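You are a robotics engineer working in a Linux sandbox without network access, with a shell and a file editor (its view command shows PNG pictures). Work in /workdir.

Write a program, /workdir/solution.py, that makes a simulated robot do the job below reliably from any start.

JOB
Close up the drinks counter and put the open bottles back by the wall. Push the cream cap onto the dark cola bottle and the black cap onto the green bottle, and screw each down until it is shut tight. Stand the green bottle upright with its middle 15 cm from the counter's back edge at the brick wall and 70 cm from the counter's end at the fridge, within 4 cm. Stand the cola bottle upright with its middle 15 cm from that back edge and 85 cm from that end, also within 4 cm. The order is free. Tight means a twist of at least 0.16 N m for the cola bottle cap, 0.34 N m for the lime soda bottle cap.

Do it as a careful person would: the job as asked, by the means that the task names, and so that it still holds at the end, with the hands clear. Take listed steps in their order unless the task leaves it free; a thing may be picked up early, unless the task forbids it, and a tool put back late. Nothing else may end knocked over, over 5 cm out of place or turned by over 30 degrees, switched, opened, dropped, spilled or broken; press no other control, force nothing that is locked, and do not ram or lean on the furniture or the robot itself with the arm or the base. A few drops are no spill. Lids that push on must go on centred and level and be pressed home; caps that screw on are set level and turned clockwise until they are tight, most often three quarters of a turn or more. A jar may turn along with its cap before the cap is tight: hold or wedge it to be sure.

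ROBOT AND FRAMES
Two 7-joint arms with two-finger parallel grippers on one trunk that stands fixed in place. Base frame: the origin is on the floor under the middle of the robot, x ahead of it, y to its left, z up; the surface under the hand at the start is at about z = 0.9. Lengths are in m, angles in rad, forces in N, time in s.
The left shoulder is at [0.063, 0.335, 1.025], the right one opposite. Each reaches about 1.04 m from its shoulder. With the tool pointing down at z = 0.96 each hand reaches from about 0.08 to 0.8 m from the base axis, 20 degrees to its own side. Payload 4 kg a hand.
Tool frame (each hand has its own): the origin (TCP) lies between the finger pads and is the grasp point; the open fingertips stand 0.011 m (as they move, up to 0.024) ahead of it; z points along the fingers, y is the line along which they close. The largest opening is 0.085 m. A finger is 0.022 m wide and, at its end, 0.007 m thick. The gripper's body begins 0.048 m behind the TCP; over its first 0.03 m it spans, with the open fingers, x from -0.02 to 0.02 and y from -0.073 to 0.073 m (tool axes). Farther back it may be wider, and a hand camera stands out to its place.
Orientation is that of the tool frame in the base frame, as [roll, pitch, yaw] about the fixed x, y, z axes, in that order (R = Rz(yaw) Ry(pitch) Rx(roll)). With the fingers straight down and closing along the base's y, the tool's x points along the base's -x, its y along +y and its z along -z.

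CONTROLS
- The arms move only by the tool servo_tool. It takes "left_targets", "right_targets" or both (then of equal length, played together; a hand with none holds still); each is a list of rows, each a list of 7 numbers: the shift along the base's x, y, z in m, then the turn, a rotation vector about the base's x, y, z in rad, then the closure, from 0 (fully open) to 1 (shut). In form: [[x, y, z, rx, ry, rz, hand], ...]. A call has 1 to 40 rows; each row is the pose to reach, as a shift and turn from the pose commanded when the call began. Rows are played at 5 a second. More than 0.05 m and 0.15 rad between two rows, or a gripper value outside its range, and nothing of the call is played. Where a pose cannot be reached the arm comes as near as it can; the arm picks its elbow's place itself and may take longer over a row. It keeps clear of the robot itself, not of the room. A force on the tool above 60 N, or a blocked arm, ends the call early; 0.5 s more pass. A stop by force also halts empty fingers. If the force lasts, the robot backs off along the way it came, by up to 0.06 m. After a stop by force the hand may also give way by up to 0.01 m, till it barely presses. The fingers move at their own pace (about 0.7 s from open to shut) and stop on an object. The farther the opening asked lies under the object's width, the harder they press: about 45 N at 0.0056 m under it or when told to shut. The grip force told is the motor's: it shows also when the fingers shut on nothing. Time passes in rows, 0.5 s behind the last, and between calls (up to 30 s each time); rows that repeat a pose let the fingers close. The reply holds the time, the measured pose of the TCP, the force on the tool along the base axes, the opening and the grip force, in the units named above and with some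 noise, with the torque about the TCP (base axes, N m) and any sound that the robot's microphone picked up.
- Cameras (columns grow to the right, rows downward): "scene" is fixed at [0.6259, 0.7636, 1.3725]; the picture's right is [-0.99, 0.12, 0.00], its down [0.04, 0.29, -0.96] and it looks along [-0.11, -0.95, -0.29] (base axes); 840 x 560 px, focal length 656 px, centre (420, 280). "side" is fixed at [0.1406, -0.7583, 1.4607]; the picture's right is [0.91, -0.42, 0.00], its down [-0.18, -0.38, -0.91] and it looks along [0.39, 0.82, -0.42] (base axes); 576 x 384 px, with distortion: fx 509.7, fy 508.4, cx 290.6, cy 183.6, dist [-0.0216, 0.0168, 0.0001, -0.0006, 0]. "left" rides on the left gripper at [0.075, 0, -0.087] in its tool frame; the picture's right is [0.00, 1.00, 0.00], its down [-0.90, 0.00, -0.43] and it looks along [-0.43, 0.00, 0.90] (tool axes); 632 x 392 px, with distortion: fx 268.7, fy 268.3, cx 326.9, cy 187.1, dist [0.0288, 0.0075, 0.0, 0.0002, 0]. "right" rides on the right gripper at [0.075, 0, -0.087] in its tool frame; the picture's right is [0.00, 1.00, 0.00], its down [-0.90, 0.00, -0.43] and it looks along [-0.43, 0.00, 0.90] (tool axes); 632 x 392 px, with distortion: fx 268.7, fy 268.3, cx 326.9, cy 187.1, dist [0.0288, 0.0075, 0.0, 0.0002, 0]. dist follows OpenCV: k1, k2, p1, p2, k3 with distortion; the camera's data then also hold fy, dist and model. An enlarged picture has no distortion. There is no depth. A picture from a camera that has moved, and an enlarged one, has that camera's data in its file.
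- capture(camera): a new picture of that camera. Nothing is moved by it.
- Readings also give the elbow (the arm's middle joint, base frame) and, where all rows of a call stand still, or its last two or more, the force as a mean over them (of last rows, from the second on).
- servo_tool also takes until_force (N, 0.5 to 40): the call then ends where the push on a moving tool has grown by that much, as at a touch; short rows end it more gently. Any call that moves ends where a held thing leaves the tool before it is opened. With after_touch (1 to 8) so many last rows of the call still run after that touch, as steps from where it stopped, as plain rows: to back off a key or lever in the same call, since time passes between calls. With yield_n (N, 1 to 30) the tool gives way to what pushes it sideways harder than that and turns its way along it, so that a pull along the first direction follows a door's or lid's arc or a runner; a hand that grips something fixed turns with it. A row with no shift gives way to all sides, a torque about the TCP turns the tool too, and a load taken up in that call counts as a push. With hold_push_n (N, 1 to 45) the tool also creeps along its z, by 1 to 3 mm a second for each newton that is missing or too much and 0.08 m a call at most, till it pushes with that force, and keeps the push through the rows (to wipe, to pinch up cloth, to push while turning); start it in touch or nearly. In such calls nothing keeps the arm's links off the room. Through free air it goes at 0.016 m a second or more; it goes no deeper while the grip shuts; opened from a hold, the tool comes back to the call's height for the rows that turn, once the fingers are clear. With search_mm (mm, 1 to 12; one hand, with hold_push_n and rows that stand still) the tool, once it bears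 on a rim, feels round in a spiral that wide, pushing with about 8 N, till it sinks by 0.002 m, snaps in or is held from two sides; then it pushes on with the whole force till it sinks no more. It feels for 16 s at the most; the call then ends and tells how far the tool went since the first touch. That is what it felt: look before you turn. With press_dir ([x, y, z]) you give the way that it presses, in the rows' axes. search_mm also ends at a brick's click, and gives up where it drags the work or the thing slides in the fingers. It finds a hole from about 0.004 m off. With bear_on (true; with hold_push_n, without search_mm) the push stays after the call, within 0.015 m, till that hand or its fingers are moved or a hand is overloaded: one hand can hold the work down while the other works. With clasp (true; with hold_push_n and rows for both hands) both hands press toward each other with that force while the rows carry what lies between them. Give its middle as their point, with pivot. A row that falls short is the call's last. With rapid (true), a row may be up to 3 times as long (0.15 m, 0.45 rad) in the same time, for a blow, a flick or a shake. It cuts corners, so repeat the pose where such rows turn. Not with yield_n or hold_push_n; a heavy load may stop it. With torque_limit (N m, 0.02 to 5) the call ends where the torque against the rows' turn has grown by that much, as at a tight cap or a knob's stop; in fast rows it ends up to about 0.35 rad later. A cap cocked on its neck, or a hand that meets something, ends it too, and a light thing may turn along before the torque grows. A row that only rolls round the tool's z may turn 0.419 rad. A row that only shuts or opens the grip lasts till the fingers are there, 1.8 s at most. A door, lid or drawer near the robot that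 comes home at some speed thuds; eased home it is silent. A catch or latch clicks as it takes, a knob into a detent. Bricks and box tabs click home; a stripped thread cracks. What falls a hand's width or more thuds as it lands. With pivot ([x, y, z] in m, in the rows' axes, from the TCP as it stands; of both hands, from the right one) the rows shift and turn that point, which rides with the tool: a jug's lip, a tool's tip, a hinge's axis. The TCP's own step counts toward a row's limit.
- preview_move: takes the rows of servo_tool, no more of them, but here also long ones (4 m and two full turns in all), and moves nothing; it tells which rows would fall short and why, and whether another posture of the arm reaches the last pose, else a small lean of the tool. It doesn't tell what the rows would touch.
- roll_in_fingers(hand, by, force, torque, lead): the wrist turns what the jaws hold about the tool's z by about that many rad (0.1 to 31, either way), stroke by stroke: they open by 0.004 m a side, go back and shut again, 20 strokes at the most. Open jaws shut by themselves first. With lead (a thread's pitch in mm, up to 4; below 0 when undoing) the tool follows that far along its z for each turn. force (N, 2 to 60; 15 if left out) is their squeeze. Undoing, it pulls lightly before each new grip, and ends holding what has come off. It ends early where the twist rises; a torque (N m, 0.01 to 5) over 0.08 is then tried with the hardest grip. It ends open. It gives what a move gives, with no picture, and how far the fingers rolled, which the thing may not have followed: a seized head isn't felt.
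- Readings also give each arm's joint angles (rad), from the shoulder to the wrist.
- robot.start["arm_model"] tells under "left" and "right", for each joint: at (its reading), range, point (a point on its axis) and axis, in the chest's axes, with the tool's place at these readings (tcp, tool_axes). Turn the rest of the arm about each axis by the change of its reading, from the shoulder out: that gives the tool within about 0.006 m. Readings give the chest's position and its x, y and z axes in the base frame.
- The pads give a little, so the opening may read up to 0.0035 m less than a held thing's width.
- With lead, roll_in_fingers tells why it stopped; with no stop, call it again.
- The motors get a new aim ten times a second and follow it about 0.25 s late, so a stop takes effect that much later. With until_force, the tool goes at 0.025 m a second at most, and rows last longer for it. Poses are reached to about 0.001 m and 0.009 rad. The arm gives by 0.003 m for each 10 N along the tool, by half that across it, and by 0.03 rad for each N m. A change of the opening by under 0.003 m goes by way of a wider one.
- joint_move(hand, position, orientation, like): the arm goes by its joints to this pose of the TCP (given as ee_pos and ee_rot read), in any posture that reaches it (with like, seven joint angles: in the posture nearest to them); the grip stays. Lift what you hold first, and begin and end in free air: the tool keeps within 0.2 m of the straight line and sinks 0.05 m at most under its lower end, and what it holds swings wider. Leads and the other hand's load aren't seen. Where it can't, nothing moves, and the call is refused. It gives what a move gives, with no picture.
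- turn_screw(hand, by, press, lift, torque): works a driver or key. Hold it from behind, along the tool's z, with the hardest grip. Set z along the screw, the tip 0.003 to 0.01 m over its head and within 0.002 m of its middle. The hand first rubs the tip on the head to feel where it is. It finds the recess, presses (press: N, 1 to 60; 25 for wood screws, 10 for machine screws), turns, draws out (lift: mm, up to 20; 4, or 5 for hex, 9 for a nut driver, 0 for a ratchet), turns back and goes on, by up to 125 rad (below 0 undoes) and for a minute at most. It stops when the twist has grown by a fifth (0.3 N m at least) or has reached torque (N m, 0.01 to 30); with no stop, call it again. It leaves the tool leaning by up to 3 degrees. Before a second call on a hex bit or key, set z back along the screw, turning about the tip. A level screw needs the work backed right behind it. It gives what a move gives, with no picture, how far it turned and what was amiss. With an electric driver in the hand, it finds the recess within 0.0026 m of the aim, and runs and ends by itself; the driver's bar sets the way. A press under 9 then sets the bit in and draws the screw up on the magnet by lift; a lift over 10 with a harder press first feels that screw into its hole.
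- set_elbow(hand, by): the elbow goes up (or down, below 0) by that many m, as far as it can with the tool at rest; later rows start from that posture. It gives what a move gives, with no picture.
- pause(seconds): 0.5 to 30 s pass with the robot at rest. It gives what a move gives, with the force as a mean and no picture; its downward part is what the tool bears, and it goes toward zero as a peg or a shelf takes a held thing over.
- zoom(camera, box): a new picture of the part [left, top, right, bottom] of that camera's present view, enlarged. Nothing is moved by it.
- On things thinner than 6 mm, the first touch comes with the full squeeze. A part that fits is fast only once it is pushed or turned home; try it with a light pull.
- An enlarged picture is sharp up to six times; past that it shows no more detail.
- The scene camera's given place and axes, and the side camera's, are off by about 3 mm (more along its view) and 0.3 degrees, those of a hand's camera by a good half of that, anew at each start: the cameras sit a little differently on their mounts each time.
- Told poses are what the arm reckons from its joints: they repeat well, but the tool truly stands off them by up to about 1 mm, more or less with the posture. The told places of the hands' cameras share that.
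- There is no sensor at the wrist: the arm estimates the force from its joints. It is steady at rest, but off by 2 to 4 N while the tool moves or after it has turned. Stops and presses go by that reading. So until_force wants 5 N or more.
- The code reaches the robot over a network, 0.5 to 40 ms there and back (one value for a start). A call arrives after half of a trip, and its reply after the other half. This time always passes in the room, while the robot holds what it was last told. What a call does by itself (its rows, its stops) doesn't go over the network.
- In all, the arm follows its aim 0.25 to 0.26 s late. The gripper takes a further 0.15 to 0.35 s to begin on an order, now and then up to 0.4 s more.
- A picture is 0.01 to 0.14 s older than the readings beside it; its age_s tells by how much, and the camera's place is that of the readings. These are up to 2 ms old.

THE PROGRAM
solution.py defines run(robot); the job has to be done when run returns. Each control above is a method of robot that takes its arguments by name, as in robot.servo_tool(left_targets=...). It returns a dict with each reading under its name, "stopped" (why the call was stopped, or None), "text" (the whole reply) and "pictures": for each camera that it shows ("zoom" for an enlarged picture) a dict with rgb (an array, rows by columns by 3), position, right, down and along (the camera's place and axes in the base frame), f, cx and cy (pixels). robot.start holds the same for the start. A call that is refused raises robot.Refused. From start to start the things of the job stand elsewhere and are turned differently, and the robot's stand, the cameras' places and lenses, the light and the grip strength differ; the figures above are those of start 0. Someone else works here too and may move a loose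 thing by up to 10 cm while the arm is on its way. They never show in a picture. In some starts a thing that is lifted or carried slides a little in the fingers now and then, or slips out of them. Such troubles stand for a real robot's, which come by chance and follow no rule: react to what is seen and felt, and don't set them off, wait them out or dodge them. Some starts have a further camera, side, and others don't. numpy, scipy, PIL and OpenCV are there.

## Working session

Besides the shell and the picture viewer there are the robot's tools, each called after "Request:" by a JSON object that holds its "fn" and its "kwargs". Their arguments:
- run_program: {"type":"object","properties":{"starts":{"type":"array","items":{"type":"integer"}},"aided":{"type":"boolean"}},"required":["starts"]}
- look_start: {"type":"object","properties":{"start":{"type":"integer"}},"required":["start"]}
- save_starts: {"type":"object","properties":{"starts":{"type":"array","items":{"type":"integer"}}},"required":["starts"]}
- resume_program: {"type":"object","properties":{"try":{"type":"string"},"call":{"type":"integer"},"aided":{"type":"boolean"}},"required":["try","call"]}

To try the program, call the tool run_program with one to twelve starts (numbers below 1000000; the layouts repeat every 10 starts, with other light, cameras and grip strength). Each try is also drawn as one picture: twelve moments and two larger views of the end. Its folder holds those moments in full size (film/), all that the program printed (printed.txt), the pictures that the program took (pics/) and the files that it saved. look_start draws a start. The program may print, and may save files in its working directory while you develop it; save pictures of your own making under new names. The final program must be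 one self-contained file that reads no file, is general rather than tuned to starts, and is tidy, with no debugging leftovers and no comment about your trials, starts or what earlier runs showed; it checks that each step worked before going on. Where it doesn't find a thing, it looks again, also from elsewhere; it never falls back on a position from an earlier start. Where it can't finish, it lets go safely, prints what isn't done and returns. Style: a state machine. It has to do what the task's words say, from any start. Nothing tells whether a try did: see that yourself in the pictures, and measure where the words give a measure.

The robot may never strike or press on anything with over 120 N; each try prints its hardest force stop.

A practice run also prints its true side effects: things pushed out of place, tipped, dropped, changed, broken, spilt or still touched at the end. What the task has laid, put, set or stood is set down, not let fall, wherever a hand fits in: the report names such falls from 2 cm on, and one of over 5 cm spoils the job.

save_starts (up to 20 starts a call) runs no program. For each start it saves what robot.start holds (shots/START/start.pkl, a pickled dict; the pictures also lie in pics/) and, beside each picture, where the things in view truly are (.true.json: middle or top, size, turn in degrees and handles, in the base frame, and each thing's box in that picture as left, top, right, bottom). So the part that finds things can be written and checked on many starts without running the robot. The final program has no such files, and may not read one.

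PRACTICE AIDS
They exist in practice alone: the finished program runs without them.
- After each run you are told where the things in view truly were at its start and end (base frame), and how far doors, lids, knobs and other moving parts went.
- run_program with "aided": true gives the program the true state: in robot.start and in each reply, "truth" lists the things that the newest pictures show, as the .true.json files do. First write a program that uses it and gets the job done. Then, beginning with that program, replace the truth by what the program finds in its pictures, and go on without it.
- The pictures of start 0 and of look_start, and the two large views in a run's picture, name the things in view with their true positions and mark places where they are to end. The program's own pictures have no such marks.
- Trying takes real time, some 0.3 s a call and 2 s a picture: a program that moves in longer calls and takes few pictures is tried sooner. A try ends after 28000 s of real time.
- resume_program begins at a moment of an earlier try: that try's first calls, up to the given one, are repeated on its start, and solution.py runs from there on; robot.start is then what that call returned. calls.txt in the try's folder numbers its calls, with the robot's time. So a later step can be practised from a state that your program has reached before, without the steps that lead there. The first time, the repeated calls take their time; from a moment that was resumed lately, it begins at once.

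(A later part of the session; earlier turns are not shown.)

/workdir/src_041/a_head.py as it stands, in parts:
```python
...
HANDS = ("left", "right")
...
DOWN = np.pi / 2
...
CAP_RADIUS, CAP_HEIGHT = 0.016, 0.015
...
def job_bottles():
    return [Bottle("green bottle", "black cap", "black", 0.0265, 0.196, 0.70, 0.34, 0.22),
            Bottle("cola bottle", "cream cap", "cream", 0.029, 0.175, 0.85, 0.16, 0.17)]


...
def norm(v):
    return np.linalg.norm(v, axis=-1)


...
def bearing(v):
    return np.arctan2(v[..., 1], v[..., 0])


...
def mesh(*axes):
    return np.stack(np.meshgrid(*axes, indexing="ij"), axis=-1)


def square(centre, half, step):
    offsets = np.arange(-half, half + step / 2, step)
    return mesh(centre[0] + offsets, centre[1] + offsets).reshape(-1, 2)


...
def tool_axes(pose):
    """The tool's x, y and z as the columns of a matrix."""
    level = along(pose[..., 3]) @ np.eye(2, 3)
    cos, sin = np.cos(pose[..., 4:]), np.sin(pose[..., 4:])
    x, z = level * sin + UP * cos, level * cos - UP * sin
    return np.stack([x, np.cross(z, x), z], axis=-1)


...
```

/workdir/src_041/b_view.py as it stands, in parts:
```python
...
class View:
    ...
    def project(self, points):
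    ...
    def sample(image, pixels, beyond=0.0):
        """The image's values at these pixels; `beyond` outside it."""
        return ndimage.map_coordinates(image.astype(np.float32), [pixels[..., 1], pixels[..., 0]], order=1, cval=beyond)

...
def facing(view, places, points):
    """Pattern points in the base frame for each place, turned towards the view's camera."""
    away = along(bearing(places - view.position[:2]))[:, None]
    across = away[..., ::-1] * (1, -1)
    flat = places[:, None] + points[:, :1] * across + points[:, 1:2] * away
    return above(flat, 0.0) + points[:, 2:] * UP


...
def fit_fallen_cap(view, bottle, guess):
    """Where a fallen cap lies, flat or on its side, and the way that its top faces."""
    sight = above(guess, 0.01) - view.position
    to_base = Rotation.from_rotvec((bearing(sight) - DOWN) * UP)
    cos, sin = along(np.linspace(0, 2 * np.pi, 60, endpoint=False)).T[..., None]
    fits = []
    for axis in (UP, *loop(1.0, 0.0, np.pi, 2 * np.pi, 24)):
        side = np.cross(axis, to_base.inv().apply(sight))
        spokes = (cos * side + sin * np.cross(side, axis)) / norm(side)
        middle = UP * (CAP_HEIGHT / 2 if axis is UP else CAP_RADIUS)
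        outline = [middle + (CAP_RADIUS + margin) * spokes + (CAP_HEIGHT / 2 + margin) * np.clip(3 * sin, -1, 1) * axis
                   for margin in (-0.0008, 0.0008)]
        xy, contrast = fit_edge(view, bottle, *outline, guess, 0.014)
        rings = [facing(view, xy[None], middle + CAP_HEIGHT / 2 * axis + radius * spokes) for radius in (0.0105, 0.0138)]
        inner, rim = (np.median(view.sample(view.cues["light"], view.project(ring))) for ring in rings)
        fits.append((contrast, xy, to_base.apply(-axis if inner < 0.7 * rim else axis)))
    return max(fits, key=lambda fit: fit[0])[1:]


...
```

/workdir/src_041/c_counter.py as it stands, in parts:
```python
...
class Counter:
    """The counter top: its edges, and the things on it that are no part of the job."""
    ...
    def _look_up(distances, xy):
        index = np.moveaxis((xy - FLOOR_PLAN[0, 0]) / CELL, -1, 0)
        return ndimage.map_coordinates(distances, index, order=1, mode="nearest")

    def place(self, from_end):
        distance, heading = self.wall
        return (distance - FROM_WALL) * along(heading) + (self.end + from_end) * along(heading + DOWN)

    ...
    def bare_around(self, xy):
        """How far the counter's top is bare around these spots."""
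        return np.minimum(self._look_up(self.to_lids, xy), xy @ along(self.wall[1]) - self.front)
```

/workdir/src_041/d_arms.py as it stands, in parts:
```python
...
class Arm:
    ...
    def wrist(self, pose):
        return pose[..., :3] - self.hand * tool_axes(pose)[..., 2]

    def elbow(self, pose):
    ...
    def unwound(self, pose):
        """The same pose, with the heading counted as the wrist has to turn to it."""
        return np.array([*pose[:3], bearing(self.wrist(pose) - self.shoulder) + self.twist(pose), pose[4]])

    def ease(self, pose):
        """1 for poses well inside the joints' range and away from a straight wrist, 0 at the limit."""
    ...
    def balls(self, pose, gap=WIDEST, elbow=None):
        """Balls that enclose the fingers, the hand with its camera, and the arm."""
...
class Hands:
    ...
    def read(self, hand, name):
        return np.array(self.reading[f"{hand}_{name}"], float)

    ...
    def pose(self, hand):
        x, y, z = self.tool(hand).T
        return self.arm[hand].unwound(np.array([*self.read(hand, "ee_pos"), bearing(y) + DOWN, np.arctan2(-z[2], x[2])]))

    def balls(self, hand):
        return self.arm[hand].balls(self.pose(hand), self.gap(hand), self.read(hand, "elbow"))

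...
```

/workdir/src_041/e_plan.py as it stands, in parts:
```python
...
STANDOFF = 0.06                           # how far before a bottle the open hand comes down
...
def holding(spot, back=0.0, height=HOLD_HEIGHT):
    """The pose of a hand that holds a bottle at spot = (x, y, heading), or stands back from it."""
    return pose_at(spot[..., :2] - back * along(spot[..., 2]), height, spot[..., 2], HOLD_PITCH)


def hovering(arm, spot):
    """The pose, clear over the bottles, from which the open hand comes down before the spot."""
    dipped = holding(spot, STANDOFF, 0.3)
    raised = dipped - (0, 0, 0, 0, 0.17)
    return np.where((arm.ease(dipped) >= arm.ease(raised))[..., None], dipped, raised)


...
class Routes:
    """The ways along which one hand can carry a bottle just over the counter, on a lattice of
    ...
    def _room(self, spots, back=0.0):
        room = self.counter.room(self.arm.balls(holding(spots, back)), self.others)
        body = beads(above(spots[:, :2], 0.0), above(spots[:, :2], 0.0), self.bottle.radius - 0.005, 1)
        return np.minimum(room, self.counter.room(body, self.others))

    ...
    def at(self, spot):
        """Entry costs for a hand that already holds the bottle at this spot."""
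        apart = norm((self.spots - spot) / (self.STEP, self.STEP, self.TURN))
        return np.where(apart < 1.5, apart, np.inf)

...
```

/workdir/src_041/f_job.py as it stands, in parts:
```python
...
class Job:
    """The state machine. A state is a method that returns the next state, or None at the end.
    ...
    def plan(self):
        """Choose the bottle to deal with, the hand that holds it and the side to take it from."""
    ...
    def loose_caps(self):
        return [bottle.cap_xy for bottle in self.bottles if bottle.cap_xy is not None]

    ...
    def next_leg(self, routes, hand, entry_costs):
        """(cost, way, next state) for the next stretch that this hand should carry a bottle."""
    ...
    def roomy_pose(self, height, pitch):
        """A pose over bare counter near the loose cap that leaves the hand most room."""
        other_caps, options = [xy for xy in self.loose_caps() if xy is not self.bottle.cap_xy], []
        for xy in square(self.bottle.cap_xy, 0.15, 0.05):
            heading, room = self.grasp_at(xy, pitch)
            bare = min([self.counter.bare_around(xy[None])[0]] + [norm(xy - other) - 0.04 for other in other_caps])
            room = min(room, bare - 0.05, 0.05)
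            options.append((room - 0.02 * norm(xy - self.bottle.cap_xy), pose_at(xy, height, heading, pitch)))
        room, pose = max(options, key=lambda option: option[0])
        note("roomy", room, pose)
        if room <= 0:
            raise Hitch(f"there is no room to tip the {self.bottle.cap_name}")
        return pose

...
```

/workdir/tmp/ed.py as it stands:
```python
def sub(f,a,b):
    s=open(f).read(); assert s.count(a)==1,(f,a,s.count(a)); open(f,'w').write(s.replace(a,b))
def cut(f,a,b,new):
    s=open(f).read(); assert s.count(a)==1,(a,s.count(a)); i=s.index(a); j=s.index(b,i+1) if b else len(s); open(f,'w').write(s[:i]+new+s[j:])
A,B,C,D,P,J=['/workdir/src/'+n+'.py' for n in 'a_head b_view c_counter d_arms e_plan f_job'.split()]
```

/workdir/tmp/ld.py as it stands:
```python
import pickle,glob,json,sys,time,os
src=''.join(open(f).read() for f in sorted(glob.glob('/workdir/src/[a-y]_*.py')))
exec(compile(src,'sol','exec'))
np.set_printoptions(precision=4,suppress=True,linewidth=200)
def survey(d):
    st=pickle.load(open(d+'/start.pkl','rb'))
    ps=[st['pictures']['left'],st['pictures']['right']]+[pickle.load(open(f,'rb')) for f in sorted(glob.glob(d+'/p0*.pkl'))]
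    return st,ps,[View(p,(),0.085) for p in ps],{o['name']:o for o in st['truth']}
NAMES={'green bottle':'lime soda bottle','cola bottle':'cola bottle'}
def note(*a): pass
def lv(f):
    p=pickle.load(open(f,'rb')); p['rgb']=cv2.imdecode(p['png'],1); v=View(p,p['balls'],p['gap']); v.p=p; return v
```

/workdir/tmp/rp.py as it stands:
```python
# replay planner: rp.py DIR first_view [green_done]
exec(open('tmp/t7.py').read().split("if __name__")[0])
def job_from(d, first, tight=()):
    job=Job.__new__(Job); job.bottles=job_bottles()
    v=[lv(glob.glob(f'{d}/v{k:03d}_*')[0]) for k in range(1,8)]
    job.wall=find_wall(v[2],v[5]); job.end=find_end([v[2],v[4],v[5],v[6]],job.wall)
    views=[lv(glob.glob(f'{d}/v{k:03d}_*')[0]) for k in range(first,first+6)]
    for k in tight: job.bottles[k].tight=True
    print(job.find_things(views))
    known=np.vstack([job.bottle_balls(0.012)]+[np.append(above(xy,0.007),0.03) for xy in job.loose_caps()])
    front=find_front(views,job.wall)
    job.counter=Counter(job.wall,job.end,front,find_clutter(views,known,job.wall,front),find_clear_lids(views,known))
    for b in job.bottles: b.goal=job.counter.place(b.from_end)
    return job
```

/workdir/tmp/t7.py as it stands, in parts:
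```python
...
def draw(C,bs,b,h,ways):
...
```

```bash
cd /workdir; cat tmp/t7.py | cut -c1-220; python3 - <<'E'
exec(open('/workdir/tmp/ed.py').read())
sub(B,'''        rings = [facing(view, xy[None], middle + CAP_HEIGHT / 2 * axis + radius * spokes) for radius in (0.0105, 0.0138)]
        inner, rim = (np.median(view.sample(view.cues["light"], view.project(ring))) for ring in rings)
        fits.append((contrast, xy, to_base.apply(-axis if inner < 0.7 * rim else axis)))
''','''        rings = [facing(view, xy[None], middle + CAP_HEIGHT / 2 * axis + r * spokes) for r in (0.0105, 0.0138)]
        inner, rim = (np.median(view.sample(view.cues["light"], view.project(ring))) for ring in rings)
        hollow = inner < (0.42 if bottle.cap_cue == "black" else 0.75) * rim
        fits.append((contrast, xy, to_base.apply(-axis if hollow else axis)))
''')
sub(D,'''        return self.arm[hand].unwound(np.array([*self.read(hand, "ee_pos"), bearing(y) + DOWN, np.arctan2(-z[2], x[2])]))
''','''        heading, pitch = bearing(y) + DOWN, np.arctan2(-z[2], x[2])
        return self.arm[hand].unwound(np.array([*self.read(hand, "ee_pos"), heading, pitch]))
''')
sub(J,"for xy in square(self.bottle.cap_xy, 0.15, 0.05):","for xy in square(self.bottle.cap_xy, 0.25, 0.05):")
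E
```

```text
exec(open('tmp/ld.py').read())
M=pickle.load(open('tmp/maps.pkl','rb'))
L={0:((.54,.111),(.599,-.095),(.41,-.27),'5'),1:((.525,.186),(.496,.085),(.41,-.099),'1'),2:((.285,-.159),(.402,-.277),(.328,-.26),'2'),3:((.491,.109),(.673,.061),(.46,-.094),'3'),4:((.366,.096),(.667,.078),(.41,-.16),'4
st=pickle.load(open('shots/0/start.pkl','rb')); A={h:Arm(h,st) for h in HANDS}
def world(k):
    co,gr,bk,m=L[k]; c,cl,lid,front=M[str(k)]
    lid=lid&(norm(FLOOR_PLAN-bk)>0.08)
    C=Counter(np.array([c[0]+0.44,0]),c[1]-0.957,front,cl,lid); bs=job_bottles()
    bs[0].xy,bs[1].xy,bs[0].cap_xy,bs[1].cap_xy=np.array(gr),np.array(co),np.array(bk),np.array(bk)+(0,0.36)
    for b in bs: b.goal=C.place(b.from_end)
    return C,bs
def px(p): return (int((0.75-p[1])*300),int((1.1-p[0])*300))
def draw(C,bs,b,h,ways):
    g=mesh(1.1-np.arange(330)/300,0.75-np.arange(450)/300); im=np.full((330,450,3),255,np.uint8)
    im[C.bare_around(g)<0]=220; im[C._look_up(C.to_clutter,g)<0]=120
    for o,col in zip(bs,((0,180,0),(0,0,120))):
        cv2.circle(im,px(o.xy),9,col,-1); cv2.drawMarker(im,px(o.goal),col,0,8)
        if o.cap_xy is not None: cv2.circle(im,px(o.cap_xy),5,col,-1)
    for w,col in zip(ways,((255,0,0),(0,128,255))):
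        cv2.polylines(im,[np.int32([px(p) for p in w])],0,col,2)
    for s,col in [(ways[0][0],(200,200,0))]+[(w[-1],c) for w,c in zip(ways,((255,0,0),(0,128,255)))]:
        for q in A[h].balls(holding(s))[:17]: cv2.circle(im,px(q),int(q[3]*300),col,1)
        cv2.line(im,px(A[h].shoulder),px(A[h].wrist(holding(s))),col,1)
    return im
def ik(a,q,pose):
    for _ in range(30):
        p,R,P,Ax=a._forward(q); e=np.r_[pose[:3]-p,Rotation.from_matrix(tool_axes(pose)@R.T).as_rotvec()]
        if norm(e)<2e-4: break
        J=np.vstack([np.cross(Ax,p-P).T,Ax.T]); q=np.clip(q+J.T@np.linalg.solve(J@J.T+4e-4*np.eye(6),e),*a.limits)
    return q,norm(e)
def jl(a,q0,q1):
    lo=9;pts=[]
    for q in np.linspace(q0,q1,20):
        p,R,P,_=a._forward(q); pts+=[p+R@v for v in ([0,.055,.01],[0,-.055,.01],[.11,0,-.1],[0,.075,-.07],[0,-.075,-.07])]+[P[5]-.05*UP]
    pts=np.array(pts); hi=pts[pts[:,2]>1.42]
    return f'zmin {pts[:,2].min():.2f} xhi {hi[:,0].max(initial=0):.2f} y {np.abs(pts[:,1]).max():.2f}'
def sim(h,ways):
    a=A[h]; w=np.vstack(ways); P=[hovering(a,w[0]),holding(w[0],STANDOFF),*holding(w),holding(w[-1],STANDOFF),hovering(a,w[-1])]
    q0=q=a.posture(P[0]); dev=0; mar=9; err=0
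    D=[]
    for u,v in zip(P[:-1],P[1:]):
        D.append(int(100*norm(a._forward(q)[2][3]-a.elbow(u))))
        for p in np.linspace(u,v,int(norm(v-u)/0.02)+2)[1:]:
            q,e=ik(a,q,p); err=max(err,e); dev=max(dev,norm(a._forward(q)[2][3]-a.elbow(p))); mar=min(mar,(q-a.limits[0]).min(),(a.limits[1]-q).min())
    pk=a.posture(mirrored(h,READY))
    print('    dev %.3f margin %.2f err %.4f'%(dev,mar,err),jl(a,pk,q0),'|',jl(a,q,pk),D[:3],D[3::3])
if __name__=='__main__':
  ims=[]
  for k in range(10):
    C,bs=world(k)
    for step in range(2):
        t=time.time(); opts=[]
        for b in bs:
            if b.tight: continue
            for h in HANDS:
                R=Routes(A[h],C,bs,b,[o.cap_xy for o in bs if o.cap_xy is not None]); r=R.to_work_spot(R.doors(b.xy),A[OTHER[h]])
                if r[1] is not None: opts.append((r[0],b,h,r[1]))
        print(k,[(o[1].name[:4],o[2],float(round(o[0],2))) for o in opts],round(time.time()-t,1))
        if not opts: break
        c,b,h,w=min(opts,key=lambda o:o[0]); old=[replace(o) for o in bs]
        b.xy=w[-1,:2]; b.cap_xy=None; b.tight=True
        R=Routes(A[h],C,bs,b,[o.cap_xy for o in bs if o.cap_xy is not None]); r=R.to_goal(R.at(w[-1]))
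        0 and sim(h,[w]+([r[1]] if r else []))
        im=draw(C,old,b,h,[w]+([r[1]] if r else [])); cv2.putText(im,f'{k} {b.name[:5]} {h} {c:.1f}',(5,15),0,.5,(0,0,0)); ims.append(im); b.xy=b.goal
  while len(ims)%4: ims.append(ims[0]*0)
  cv2.imwrite('tmp/a.png',np.vstack([np.hstack(ims[i:i+4]) for i in range(0,len(ims),4)]))
```

```bash
cd /workdir; cat > tmp/mk.py <<'E'
exec(open('tmp/rp.py').read())
out={}
for k in range(10):
    job=job_from(f'runs/031_start2{k}',1); out[k]=job.counter.__dict__
pickle.dump(out,open('tmp/counters.pkl','wb'))
E
cat > tmp/mc.py <<'E'
exec(open('tmp/t7.py').read().split("if __name__")[0])
import types
CS=pickle.load(open('tmp/counters.pkl','rb'))
CXY={0:(.61,.137),1:(.61,.138),2:(.61,.087),3:(.66,.137),4:(.61,.087),5:(.61,.137),6:(.61,.237),7:(.61,.138),8:(.61,.087),9:(.61,.187)}
def make(seed):
    rng=np.random.default_rng(seed); k=seed%10
    C=Counter.__new__(Counter); C.__dict__=CS[k]
    job=Job.__new__(Job); job.bottles=bs=job_bottles(); job.counter=C; job.hands=types.SimpleNamespace(arm=A); job.surveys=3
    while True:
        bk=np.array([rng.uniform(.32,.46),rng.uniform(-.28,-.09)]); cr=bk+(0,.36)
        g,c=(np.array([rng.uniform(.28,.69),rng.uniform(-.31,.2)]) for _ in range(2))
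        if norm(g-c)>.09 and min(norm(p-q) for p in (g,c) for q in (bk,cr))>.065 and C.bare_around(np.array([g,c,bk,cr])).min()>.05: break
    bs[0].xy,bs[1].xy,bs[0].cap_xy,bs[1].cap_xy=g,c,bk,cr
    for b in bs: b.goal=C.place(b.from_end)
    return job
def go(seed,ims=None):
    job=make(seed); log=[]; first=[b.xy.round(2) for b in job.bottles]+[job.bottles[0].cap_xy.round(2)]
    for n in range(12):
        if all(b.tight and b.in_place for b in job.bottles): return True,log,first
        job.surveys=3
        if job.plan() is None: return False,log,first
        b,h=job.bottle,job.holder; s=f'{b.name[0]}{h[0].upper()}'; old=[replace(o) for o in job.bottles]; ways=[]
        while True:
            R=Routes(A[h],job.counter,job.bottles,b,job.loose_caps()); c,w,then=job.next_leg(R,h,R.at(job.spot))
            if w is None: s+=' stuck'; break
            b.xy=w[-1,:2].copy(); job.spot=w[-1].copy(); s+=f' {c:.1f}'; ways.append(w)
            if then==job.sight_neck: b.tight=b.cap_on=True; b.cap_xy=None; s+='*'
            else: break
        if ims is not None and ways: ims.append(draw(job.counter,old,b,h,ways))
        log.append(s)
    return False,log,first
if __name__=='__main__':
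    for seed in range(int(sys.argv[1]),int(sys.argv[2])):
        ok,log,first=go(seed); print(seed,'OK' if ok else 'FAIL',len(log),' | '.join(log),*first,flush=True)
E
export OMP_NUM_THREADS=1 OPENBLAS_NUM_THREADS=1; time python3 tmp/mk.py; (timeout 480 python3 tmp/mc.py 0 100 > tmp/mc0.txt &  timeout 480 python3 tmp/mc.py 100 200 > tmp/mc1.txt; wait); cat tmp/mc0.txt tmp/mc1.txt | awk '{print $2,$3}' | sort | uniq -c; grep -h FAIL tmp/mc?.txt | head -20
```

```text
[]
[]
[]
[]
[]
[]
[]
[]
[]
[]
      3 FAIL 2
     10 FAIL 3
      3 FAIL 4
    141 OK 2
     34 OK 3
      4 OK 4
      4 OK 5
      1 OK 6
     16 no safe
3 FAIL 2 cL 3.4* 0.7 | gL 4.2* 3.2 [ 0.61 -0.01] [ 0.32 -0.09] [ 0.33 -0.24]
13 FAIL 3 cR 0.8* 0.6 | gL 3.3 | gL 4.3* 3.3 [ 0.61 -0.18] [0.31 0.17] [ 0.44 -0.12]
23 FAIL 4 cL 3.2 | gL 4.3* stuck | cR 1.3* 0.5 | gL 3.2 [ 0.33 -0.25] [0.55 0.13] [ 0.42 -0.16]
33 FAIL 3 cR 1.1* 0.5 | gL 3.2 | gL 4.2* 3.2 [ 0.65 -0.18] [ 0.52 -0.13] [ 0.38 -0.17]
41 FAIL 3 cR 0.9* 0.5 | gL 3.4 | gL 4.3* 3.3 [0.33 0.11] [ 0.63 -0.13] [ 0.45 -0.13]
43 FAIL 3 cR 2.1* 0.7 | gL 3.2 | gL 4.2* 3.2 [ 0.45 -0.08] [0.67 0.14] [ 0.43 -0.23]
63 FAIL 3 cR 2.9* 0.5 | gL 3.3 | gL 4.2* 3.2 [0.45 0.19] [ 0.48 -0.06] [ 0.37 -0.23]
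73 FAIL 3 gL 3.2 | cL 4.1* 0.8 | gL 4.2* 3.2 [0.63 0.06] [ 0.31 -0.26] [ 0.44 -0.25]
86 FAIL 2 gL 3.4 | cL 3.9* 0.9 [ 0.45 -0.14] [ 0.34 -0.17] [ 0.45 -0.25]
93 FAIL 3 cR 1.0* 0.5 | gL 3.2 | gL 4.2* 3.2 [0.63 0.17] [ 0.38 -0.21] [ 0.34 -0.15]
103 FAIL 4 gL 3.4 | cR 3.4* 3.3 | gR 3.1 | gL 4.2* 3.3 [ 0.57 -0.09] [0.48 0.07] [ 0.36 -0.15]
113 FAIL 3 cR 1.5* 0.5 | gL 3.3 | gL 4.1* 3.1 [0.34 0.  ] [0.47 0.2 ] [ 0.33 -0.25]
123 FAIL 2 cR 3.0* 1.1 | gL 4.2* 3.2 [0.58 0.01] [ 0.66 -0.19] [ 0.44 -0.24]
133 FAIL 3 gL 3.2 | cR 1.8* 0.7 | gL 4.2* 3.2 [ 0.43 -0.02] [ 0.53 -0.19] [ 0.46 -0.18]
143 FAIL 3 cR 1.0* 0.6 | gL 3.1 | gL 4.4* 3.3 [0.49 0.02] [0.57 0.14] [ 0.38 -0.09]
163 FAIL 4 gL 3.3 | cL 4.0 | cR 2.8* 1.0 | gL 4.2* 3.2 [0.51 0.1 ] [ 0.38 -0.05] [ 0.43 -0.27]
real	1m37.706s
user	1m34.610s
sys	0m2.984s
```

```bash
cd /workdir; cat > tmp/mcd.py <<'E'
exec(open('tmp/mc.py').read().rsplit("if __name__",1)[0])
rows=[]
for s in sys.argv[1:]:
    ims=[]; print(s,go(int(s),ims)[:2])
    ims=ims[:4]
    while len(ims)<4: ims.append(np.zeros((330,450,3),np.uint8))
    rows.append(np.hstack(ims))
cv2.imwrite('tmp/mc_a.png',np.vstack(rows))
E
python3 tmp/mcd.py 13 41 86 23
```

```text
plan: no safe way to a bottle was found
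13 (False, ['cR 0.8* 0.6', 'gL 3.3', 'gL 4.3* 3.3'])
plan: no safe way to a bottle was found
41 (False, ['cR 0.9* 0.5', 'gL 3.4', 'gL 4.3* 3.3'])
plan: no safe way to a bottle was found
86 (False, ['gL 3.4', 'cL 3.9* 0.9'])
plan: no safe way to a bottle was found
23 (False, ['cL 3.2', 'gL 4.3* stuck', 'cR 1.3* 0.5', 'gL 3.2'])
```

View /workdir/tmp/mc_a.png

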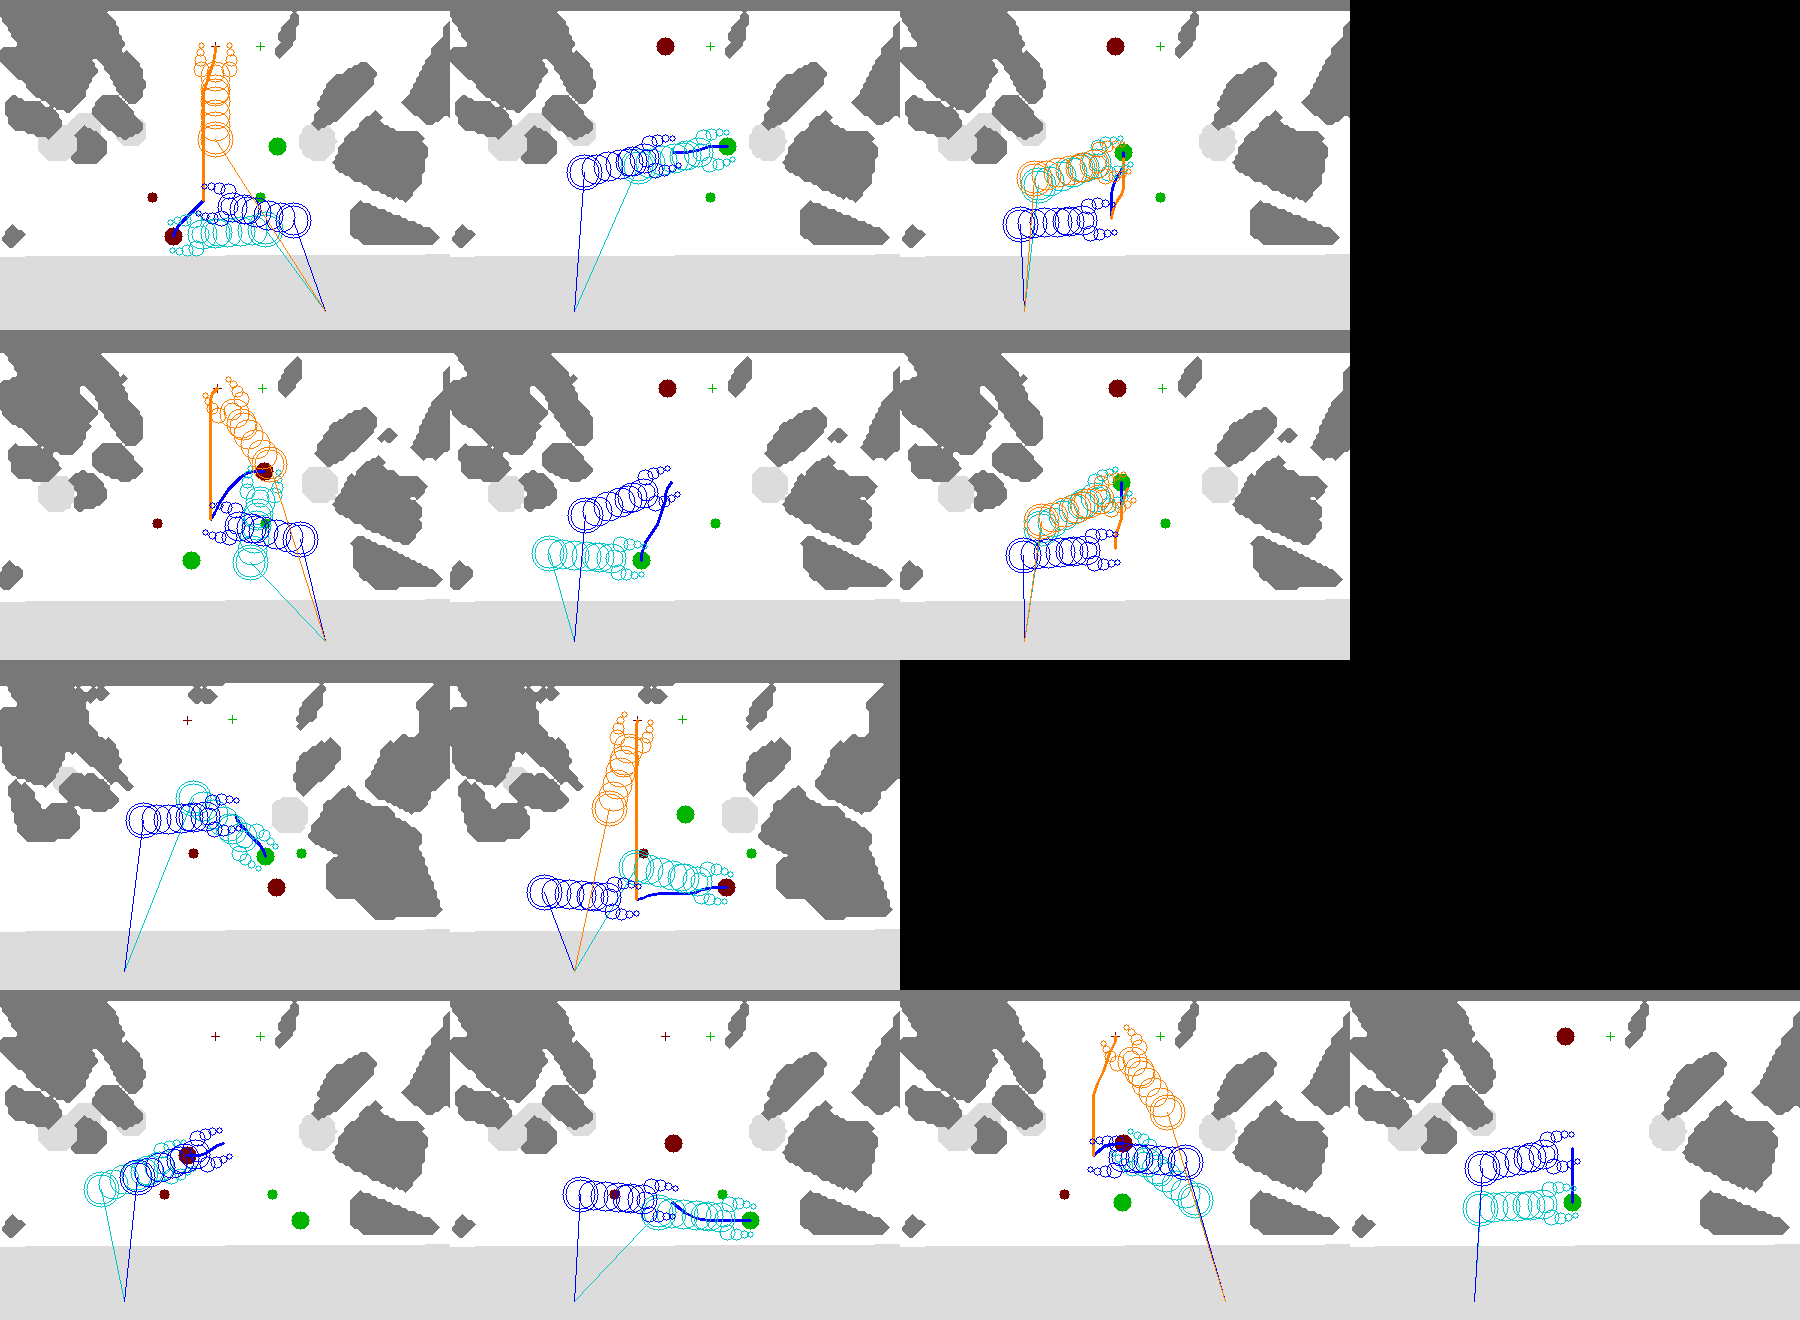

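```bash
cd /workdir; cat > tmp/mce.py <<'E'
exec(open('tmp/mc.py').read().rsplit("if __name__",1)[0])
def terms(a,pose):
    w=a.wrist(pose); reach=norm(w-a.shoulder); bend=np.arccos(np.clip(np.sum((w-a.elbow(pose))*tool_axes(pose)[...,2],-1)/a.forearm,-1,1)); return f'r{reach:.2f} b{bend:.2f} e{a.ease(pose):.2f}'
print(A['left'].upper_arm,A['left'].forearm,A['left'].hand,A['left'].shoulder, A['left'].limits)
for seed in (13,41):
    job=make(seed); g,c=job.bottles; c.xy=c.goal; print(seed,g.goal)
    for h in HANDS:
        R=Routes(A[h],job.counter,job.bottles,g,[])
        for hd in np.arange(-0.6,0.8,0.15):
            s=np.append(g.goal,hd); room=min(R._room(s[None],b)[0] for b in (0,.03,.06))
            print(h,round(hd,2),'room %.3f'%room,'|',terms(A[h],holding(s)),'|',terms(A[h],holding(s,STANDOFF)),'|',terms(A[h],hovering(A[h],s)))
E
python3 tmp/mce.py
```

```text
0.4208108603213072 0.3143949963404997 0.30950006462035135 [0.0628 0.3347 1.025 ] [[-3.0543 -2.1991 -3.0543  0.0349 -3.0543 -2.042  -3.0543]
 [ 3.0543  2.1991  3.0543  2.5307  3.0543  2.042   3.0543]]
13 [ 0.9446 -0.1193]
left -0.6 room -0.003 | r0.69 b0.37 e0.24 | r0.63 b0.58 e1.00 | r0.65 b0.43 e0.88
left -0.45 room -0.009 | r0.68 b0.34 e0.30 | r0.63 b0.56 e1.00 | r0.64 b0.39 e0.72
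left -0.3 room -0.012 | r0.69 b0.39 e0.17 | r0.63 b0.59 e1.00 | r0.65 b0.46 e0.97
left -0.15 room -0.018 | r0.71 b0.50 e0.00 | r0.65 b0.66 e0.91 | r0.67 b0.58 e0.56
left 0.0 room -0.026 | r0.73 b0.66 e0.00 | r0.69 b0.76 e0.27 | r0.72 b0.74 e0.00
left 0.15 room -0.027 | r0.76 b0.82 e0.00 | r0.73 b0.92 e0.00 | r0.76 b0.98 e0.00
left 0.3 room -0.034 | r0.80 b0.98 e0.00 | r0.77 b1.08 e0.00 | r0.80 b1.12 e0.00
left 0.45 room -0.037 | r0.84 b1.15 e0.00 | r0.83 b1.24 e0.00 | r0.85 b1.28 e0.00
left 0.6 room -0.070 | r0.89 b1.33 e0.00 | r0.88 b1.42 e0.00 | r0.90 b1.46 e0.00
left 0.75 room -0.088 | r0.93 b1.53 e0.00 | r0.93 b1.61 e0.00 | r0.96 b1.65 e0.00
right -0.6 room -0.003 | r0.74 b1.15 e0.00 | r0.72 b1.21 e0.00 | r0.75 b1.28 e0.00
right -0.45 room -0.009 | r0.70 b0.97 e0.04 | r0.67 b1.06 e0.68 | r0.68 b1.07 e0.32
right -0.3 room -0.012 | r0.66 b0.84 e0.75 | r0.62 b0.95 e1.00 | r0.64 b0.92 e1.00
right -0.15 room -0.018 | r0.63 b0.74 e1.00 | r0.58 b0.87 e1.00 | r0.62 b0.64 e1.00
right 0.0 room -0.026 | r0.61 b0.68 e1.00 | r0.56 b0.83 e1.00 | r0.60 b0.46 e1.00
right 0.15 room -0.027 | r0.60 b0.64 e1.00 | r0.54 b0.81 e1.00 | r0.56 b0.61 e1.00
right 0.3 room -0.034 | r0.60 b0.64 e1.00 | r0.54 b0.81 e1.00 | r0.56 b0.60 e1.00
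right 0.45 room -0.037 | r0.61 b0.67 e1.00 | r0.55 b0.82 e1.00 | r0.57 b0.66 e1.00
right 0.6 room -0.070 | r0.63 b0.73 e1.00 | r0.58 b0.86 e1.00 | r0.62 b0.61 e1.00
right 0.75 room -0.088 | r0.66 b0.82 e0.87 | r0.61 b0.93 e1.00 | r0.65 b0.80 e1.00
41 [ 0.9046 -0.1255]
left -0.6 room 0.010 | r0.65 b0.48 e0.91 | r0.60 b0.67 e1.00 | r0.61 b0.50 e1.00
left -0.45 room 0.003 | r0.65 b0.47 e0.94 | r0.59 b0.66 e1.00 | r0.61 b0.48 e1.00
left -0.3 room -0.002 | r0.66 b0.51 e0.77 | r0.60 b0.69 e1.00 | r0.62 b0.55 e1.00
left -0.15 room -0.006 | r0.68 b0.60 e0.41 | r0.63 b0.74 e1.00 | r0.65 b0.67 e1.00
left 0.0 room -0.006 | r0.71 b0.73 e0.00 | r0.66 b0.84 e0.77 | r0.68 b0.81 e0.42
left 0.15 room -0.013 | r0.74 b0.90 e0.00 | r0.70 b0.97 e0.00 | r0.73 b1.03 e0.00
left 0.3 room -0.024 | r0.78 b1.05 e0.00 | r0.75 b1.15 e0.00 | r0.78 b1.18 e0.00
left 0.45 room -0.026 | r0.82 b1.21 e0.00 | r0.80 b1.30 e0.00 | r0.83 b1.34 e0.00
left 0.6 room -0.037 | r0.86 b1.39 e0.00 | r0.86 b1.47 e0.00 | r0.88 b1.51 e0.00
left 0.75 room -0.085 | r0.91 b1.57 e0.00 | r0.91 b1.66 e0.00 | r0.94 b1.70 e0.00
right -0.6 room 0.010 | r0.70 b1.16 e0.00 | r0.68 b1.24 e0.39 | r0.70 b1.27 e0.04
right -0.45 room 0.003 | r0.66 b1.02 e0.79 | r0.63 b1.11 e1.00 | r0.65 b1.12 e1.00
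right -0.3 room -0.002 | r0.62 b0.91 e1.00 | r0.58 b1.01 e1.00 | r0.62 b0.87 e1.00
right -0.15 room -0.006 | r0.60 b0.83 e1.00 | r0.55 b0.95 e1.00 | r0.59 b0.69 e1.00
right 0.0 room -0.006 | r0.57 b0.78 e1.00 | r0.52 b0.92 e1.00 | r0.56 b0.52 e1.00
right 0.15 room -0.013 | r0.56 b0.76 e1.00 | r0.50 b0.91 e1.00 | r0.53 b0.69 e1.00
right 0.3 room -0.024 | r0.56 b0.75 e1.00 | r0.50 b0.91 e1.00 | r0.52 b0.68 e1.00
right 0.45 room -0.026 | r0.57 b0.77 e1.00 | r0.51 b0.92 e1.00 | r0.56 b0.48 e1.00
right 0.6 room -0.037 | r0.59 b0.82 e1.00 | r0.54 b0.94 e1.00 | r0.58 b0.64 e1.00
right 0.75 room -0.085 | r0.62 b0.89 e1.00 | r0.57 b1.00 e1.00 | r0.61 b0.83 e1.00
```

```bash
cd /workdir; cat > tmp/dr.py <<'E'
exec(open('tmp/rp.py').read())
import re
_p=print
for d in sys.argv[1:]:
    fs=sorted(int(f.split('/v')[1][:3]) for f in glob.glob(d+'/v*_survey.pkl'))
    firsts=[k for k in fs if k-1 not in fs][:3]; s=d
    for k in firsts:
        print=lambda *a:None
        job=job_from(d,k); print=_p
        g,c=job.bottles; c.xy=c.goal
        if g.xy is None: continue
        placed=g.in_place; out=[]
        for h in HANDS:
            R=Routes.__new__(Routes); R.arm,R.counter,R.bottle,R.others=A[h],job.counter,g,[c]
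            sp=np.column_stack([np.tile(g.goal,(13,1)),np.arange(-0.9,0.91,0.15)])
            room=np.min([R._room(sp,b) for b in (0,.03,.06)],axis=0); e=np.min([A[h].ease(p) for p in (holding(sp),holding(sp,.06),hovering(A[h],sp))],axis=0)
            room[e<=0]=-1; out.append(f'{h[0]} {room.max():.3f}@{sp[room.argmax(),2]:.2f}')
        s+=' | '+' '.join(out)+('*' if placed else '')
    print(s,flush=True)
E
export OMP_NUM_THREADS=1 OPENBLAS_NUM_THREADS=1; python3 tmp/dr.py runs/031_start2[0-4] runs/039_start2[13] > tmp/o1 & python3 tmp/dr.py runs/031_start2[5-9] runs/039_start24 runs/040_start24 > tmp/o2; wait; cat tmp/o1 tmp/o2; for d in runs/0{2[0-9],3[0-9],40}_*; do [ -f $d/log.txt ] && echo -n "$(basename $d | sed 's/.*start//') $(grep -m1 '# edges' $d/log.txt | sed 's/.*edges//')" && echo; done | sort -n | uniq | grep '\[' | tr '\n' ';'; grep -h "T water bottle " runs/*/log.txt | head -3; for k in 0 1 2 3 4 5 6 7 8 9; do grep -h -A3 '"water bottle' shots/$k/pics/*.true.json 2>/dev/null | tr -d ' \n' | cut -c1-120; echo; done
```

```text
runs/031_start20 | l 0.056@0.00 r 0.061@0.15 | l 0.056@0.00 r 0.061@0.15* | l 0.048@-0.15 r 0.048@-0.15*
runs/031_start21 | l 0.010@-0.60 r 0.003@-0.45 | l 0.010@-0.60 r 0.003@-0.45 | l 0.010@-0.60 r 0.003@-0.45
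runs/031_start22 | l 0.048@-0.15 r 0.060@0.15 | l 0.042@-0.15 r 0.042@-0.15* | l 0.032@-0.15 r 0.032@-0.15*
runs/031_start23 | l -0.003@-0.60 r -0.009@-0.45 | l -0.003@-0.60 r -0.009@-0.45 | l -0.003@-0.60 r -0.009@-0.45
runs/031_start24 | l 0.025@-0.45 r 0.025@-0.45 | l 0.025@-0.45 r 0.025@-0.45 | l 0.021@-0.45 r 0.021@-0.45*
runs/039_start21 | l 0.009@-0.60 r 0.002@-0.45 | l 0.009@-0.60 r 0.002@-0.45 | l 0.013@-0.60 r 0.009@-0.45
runs/039_start23 | l -0.004@-0.60 r -0.007@-0.30 | l -0.004@-0.60 r -0.007@-0.30 | l -0.004@-0.60 r -0.010@-0.45
runs/031_start25 | l 0.056@0.00 r 0.060@0.15 | l 0.056@0.00 r 0.060@0.15 | l 0.056@0.00 r 0.060@0.15*
runs/031_start26 | l 0.056@0.15 r 0.056@0.15 | l 0.018@0.15 r 0.026@0.30 | l 0.008@0.15 r 0.017@0.30
runs/031_start27 | l 0.049@-0.15 r 0.061@0.15 | l 0.041@-0.30 r 0.041@-0.30* | l 0.033@-0.45 r 0.033@-0.45*
runs/031_start28 | l -0.006@-0.30 r 0.058@0.15 | l -0.006@-0.30 r 0.025@0.00* | l 0.037@-0.30 r 0.039@-0.15*
runs/031_start29 | l 0.061@0.15 r 0.064@0.30 | l 0.061@0.15 r 0.061@0.15 | l 0.031@0.15 r 0.038@0.30*
runs/039_start24 | l 0.025@-0.45 r 0.025@-0.45 | l 0.025@-0.45 r 0.025@-0.45 | l 0.025@-0.45 r 0.025@-0.45
runs/040_start24 | l 0.025@-0.45 r 0.025@-0.45 | l 0.025@-0.45 r 0.025@-0.45 | l 0.025@-0.45 r 0.025@-0.45
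20  [ 1.042 -0.01 ] -0.814;20  [ 1.044 -0.015] -0.81;21  [1.054 0.005] -0.83;21  [1.056 0.005] -0.83;22  [1.046 0.015] -0.878;23  [1.094 0.   ] -0.82;23  [1.094 0.005] -0.824;24  [ 1.046 -0.005] -0.866;25  [1.04  0.015] -0.836;26  [1.05  0.005] -0.728;27  [ 1.062 -0.005] -0.824;28  [ 1.052 -0.005] -0.86;29  [ 1.05  -0.005] -0.768;
```

```bash
cd /workdir; cat > tmp/wb.py <<'E'
exec(open('tmp/mc.py').read().rsplit("if __name__",1)[0])
ims=[]
for k in range(10):
    T={}
    for f in glob.glob(f'runs/0[234]*_start?{k}/'):
        fs=sorted(glob.glob(f+'v*.pkl'))
        if fs: T.update(pickle.load(open(fs[-1],'rb'))['truth'])
    goal=np.array(CXY[k])+(0.29,-0.257); w=T.get('water bottle') or T.get('water bottle cap')
    print(k,w and (w['name'],(w['centre'][:2]-goal).round(3),w.get('size')))
    C=make(k).counter; g=mesh(goal[0]+0.16-np.arange(400)/1000,goal[1]+0.2-np.arange(400)/1000); im=np.full((400,400,3),255,np.uint8); im[C._look_up(C.to_clutter,g)<0]=140
    P=lambda p:(int((goal[1]+.2-p[1])*1000),int((goal[0]+.16-p[0])*1000))
    cv2.circle(im,P(goal),26,(0,180,0),1); cv2.circle(im,P(goal+(0,.15)),29,(0,0,120),1)
    if w: cv2.circle(im,P(w['centre']),31,(255,0,0),1)
    for q in A['left'].balls(holding(np.append(goal,-.3)))[:14]: cv2.circle(im,P(q),int(q[3]*1000),(0,128,255),1)
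    cv2.rectangle(im,(0,0),(399,399),0); ims.append(im)
cv2.imwrite('tmp/wb.png',np.vstack([np.hstack(ims[:5]),np.hstack(ims[5:])]))
E
python3 tmp/wb.py
```

```text
0 ('water bottle', array([ 0.039, -0.264]), [0.061, 0.061, 0.207])
1 ('water bottle', array([ 0.039, -0.094]), [0.061, 0.061, 0.207])
2 ('water bottle', array([-0.043, -0.204]), [0.061, 0.061, 0.207])
3 ('water bottle', array([ 0.039, -0.088]), [0.061, 0.061, 0.207])
4 ('water bottle', array([ 0.039, -0.104]), [0.061, 0.061, 0.207])
5 ('water bottle', array([-0.042, -0.204]), [0.061, 0.061, 0.207])
6 ('water bottle', array([ 0.039, -0.258]), [0.061, 0.061, 0.207])
7 ('water bottle', array([-0.009, -0.205]), [0.061, 0.061, 0.207])
8 ('water bottle', array([-0.023, -0.204]), [0.061, 0.061, 0.207])
9 ('water bottle', array([ 0.039, -0.239]), [0.061, 0.061, 0.207])
```

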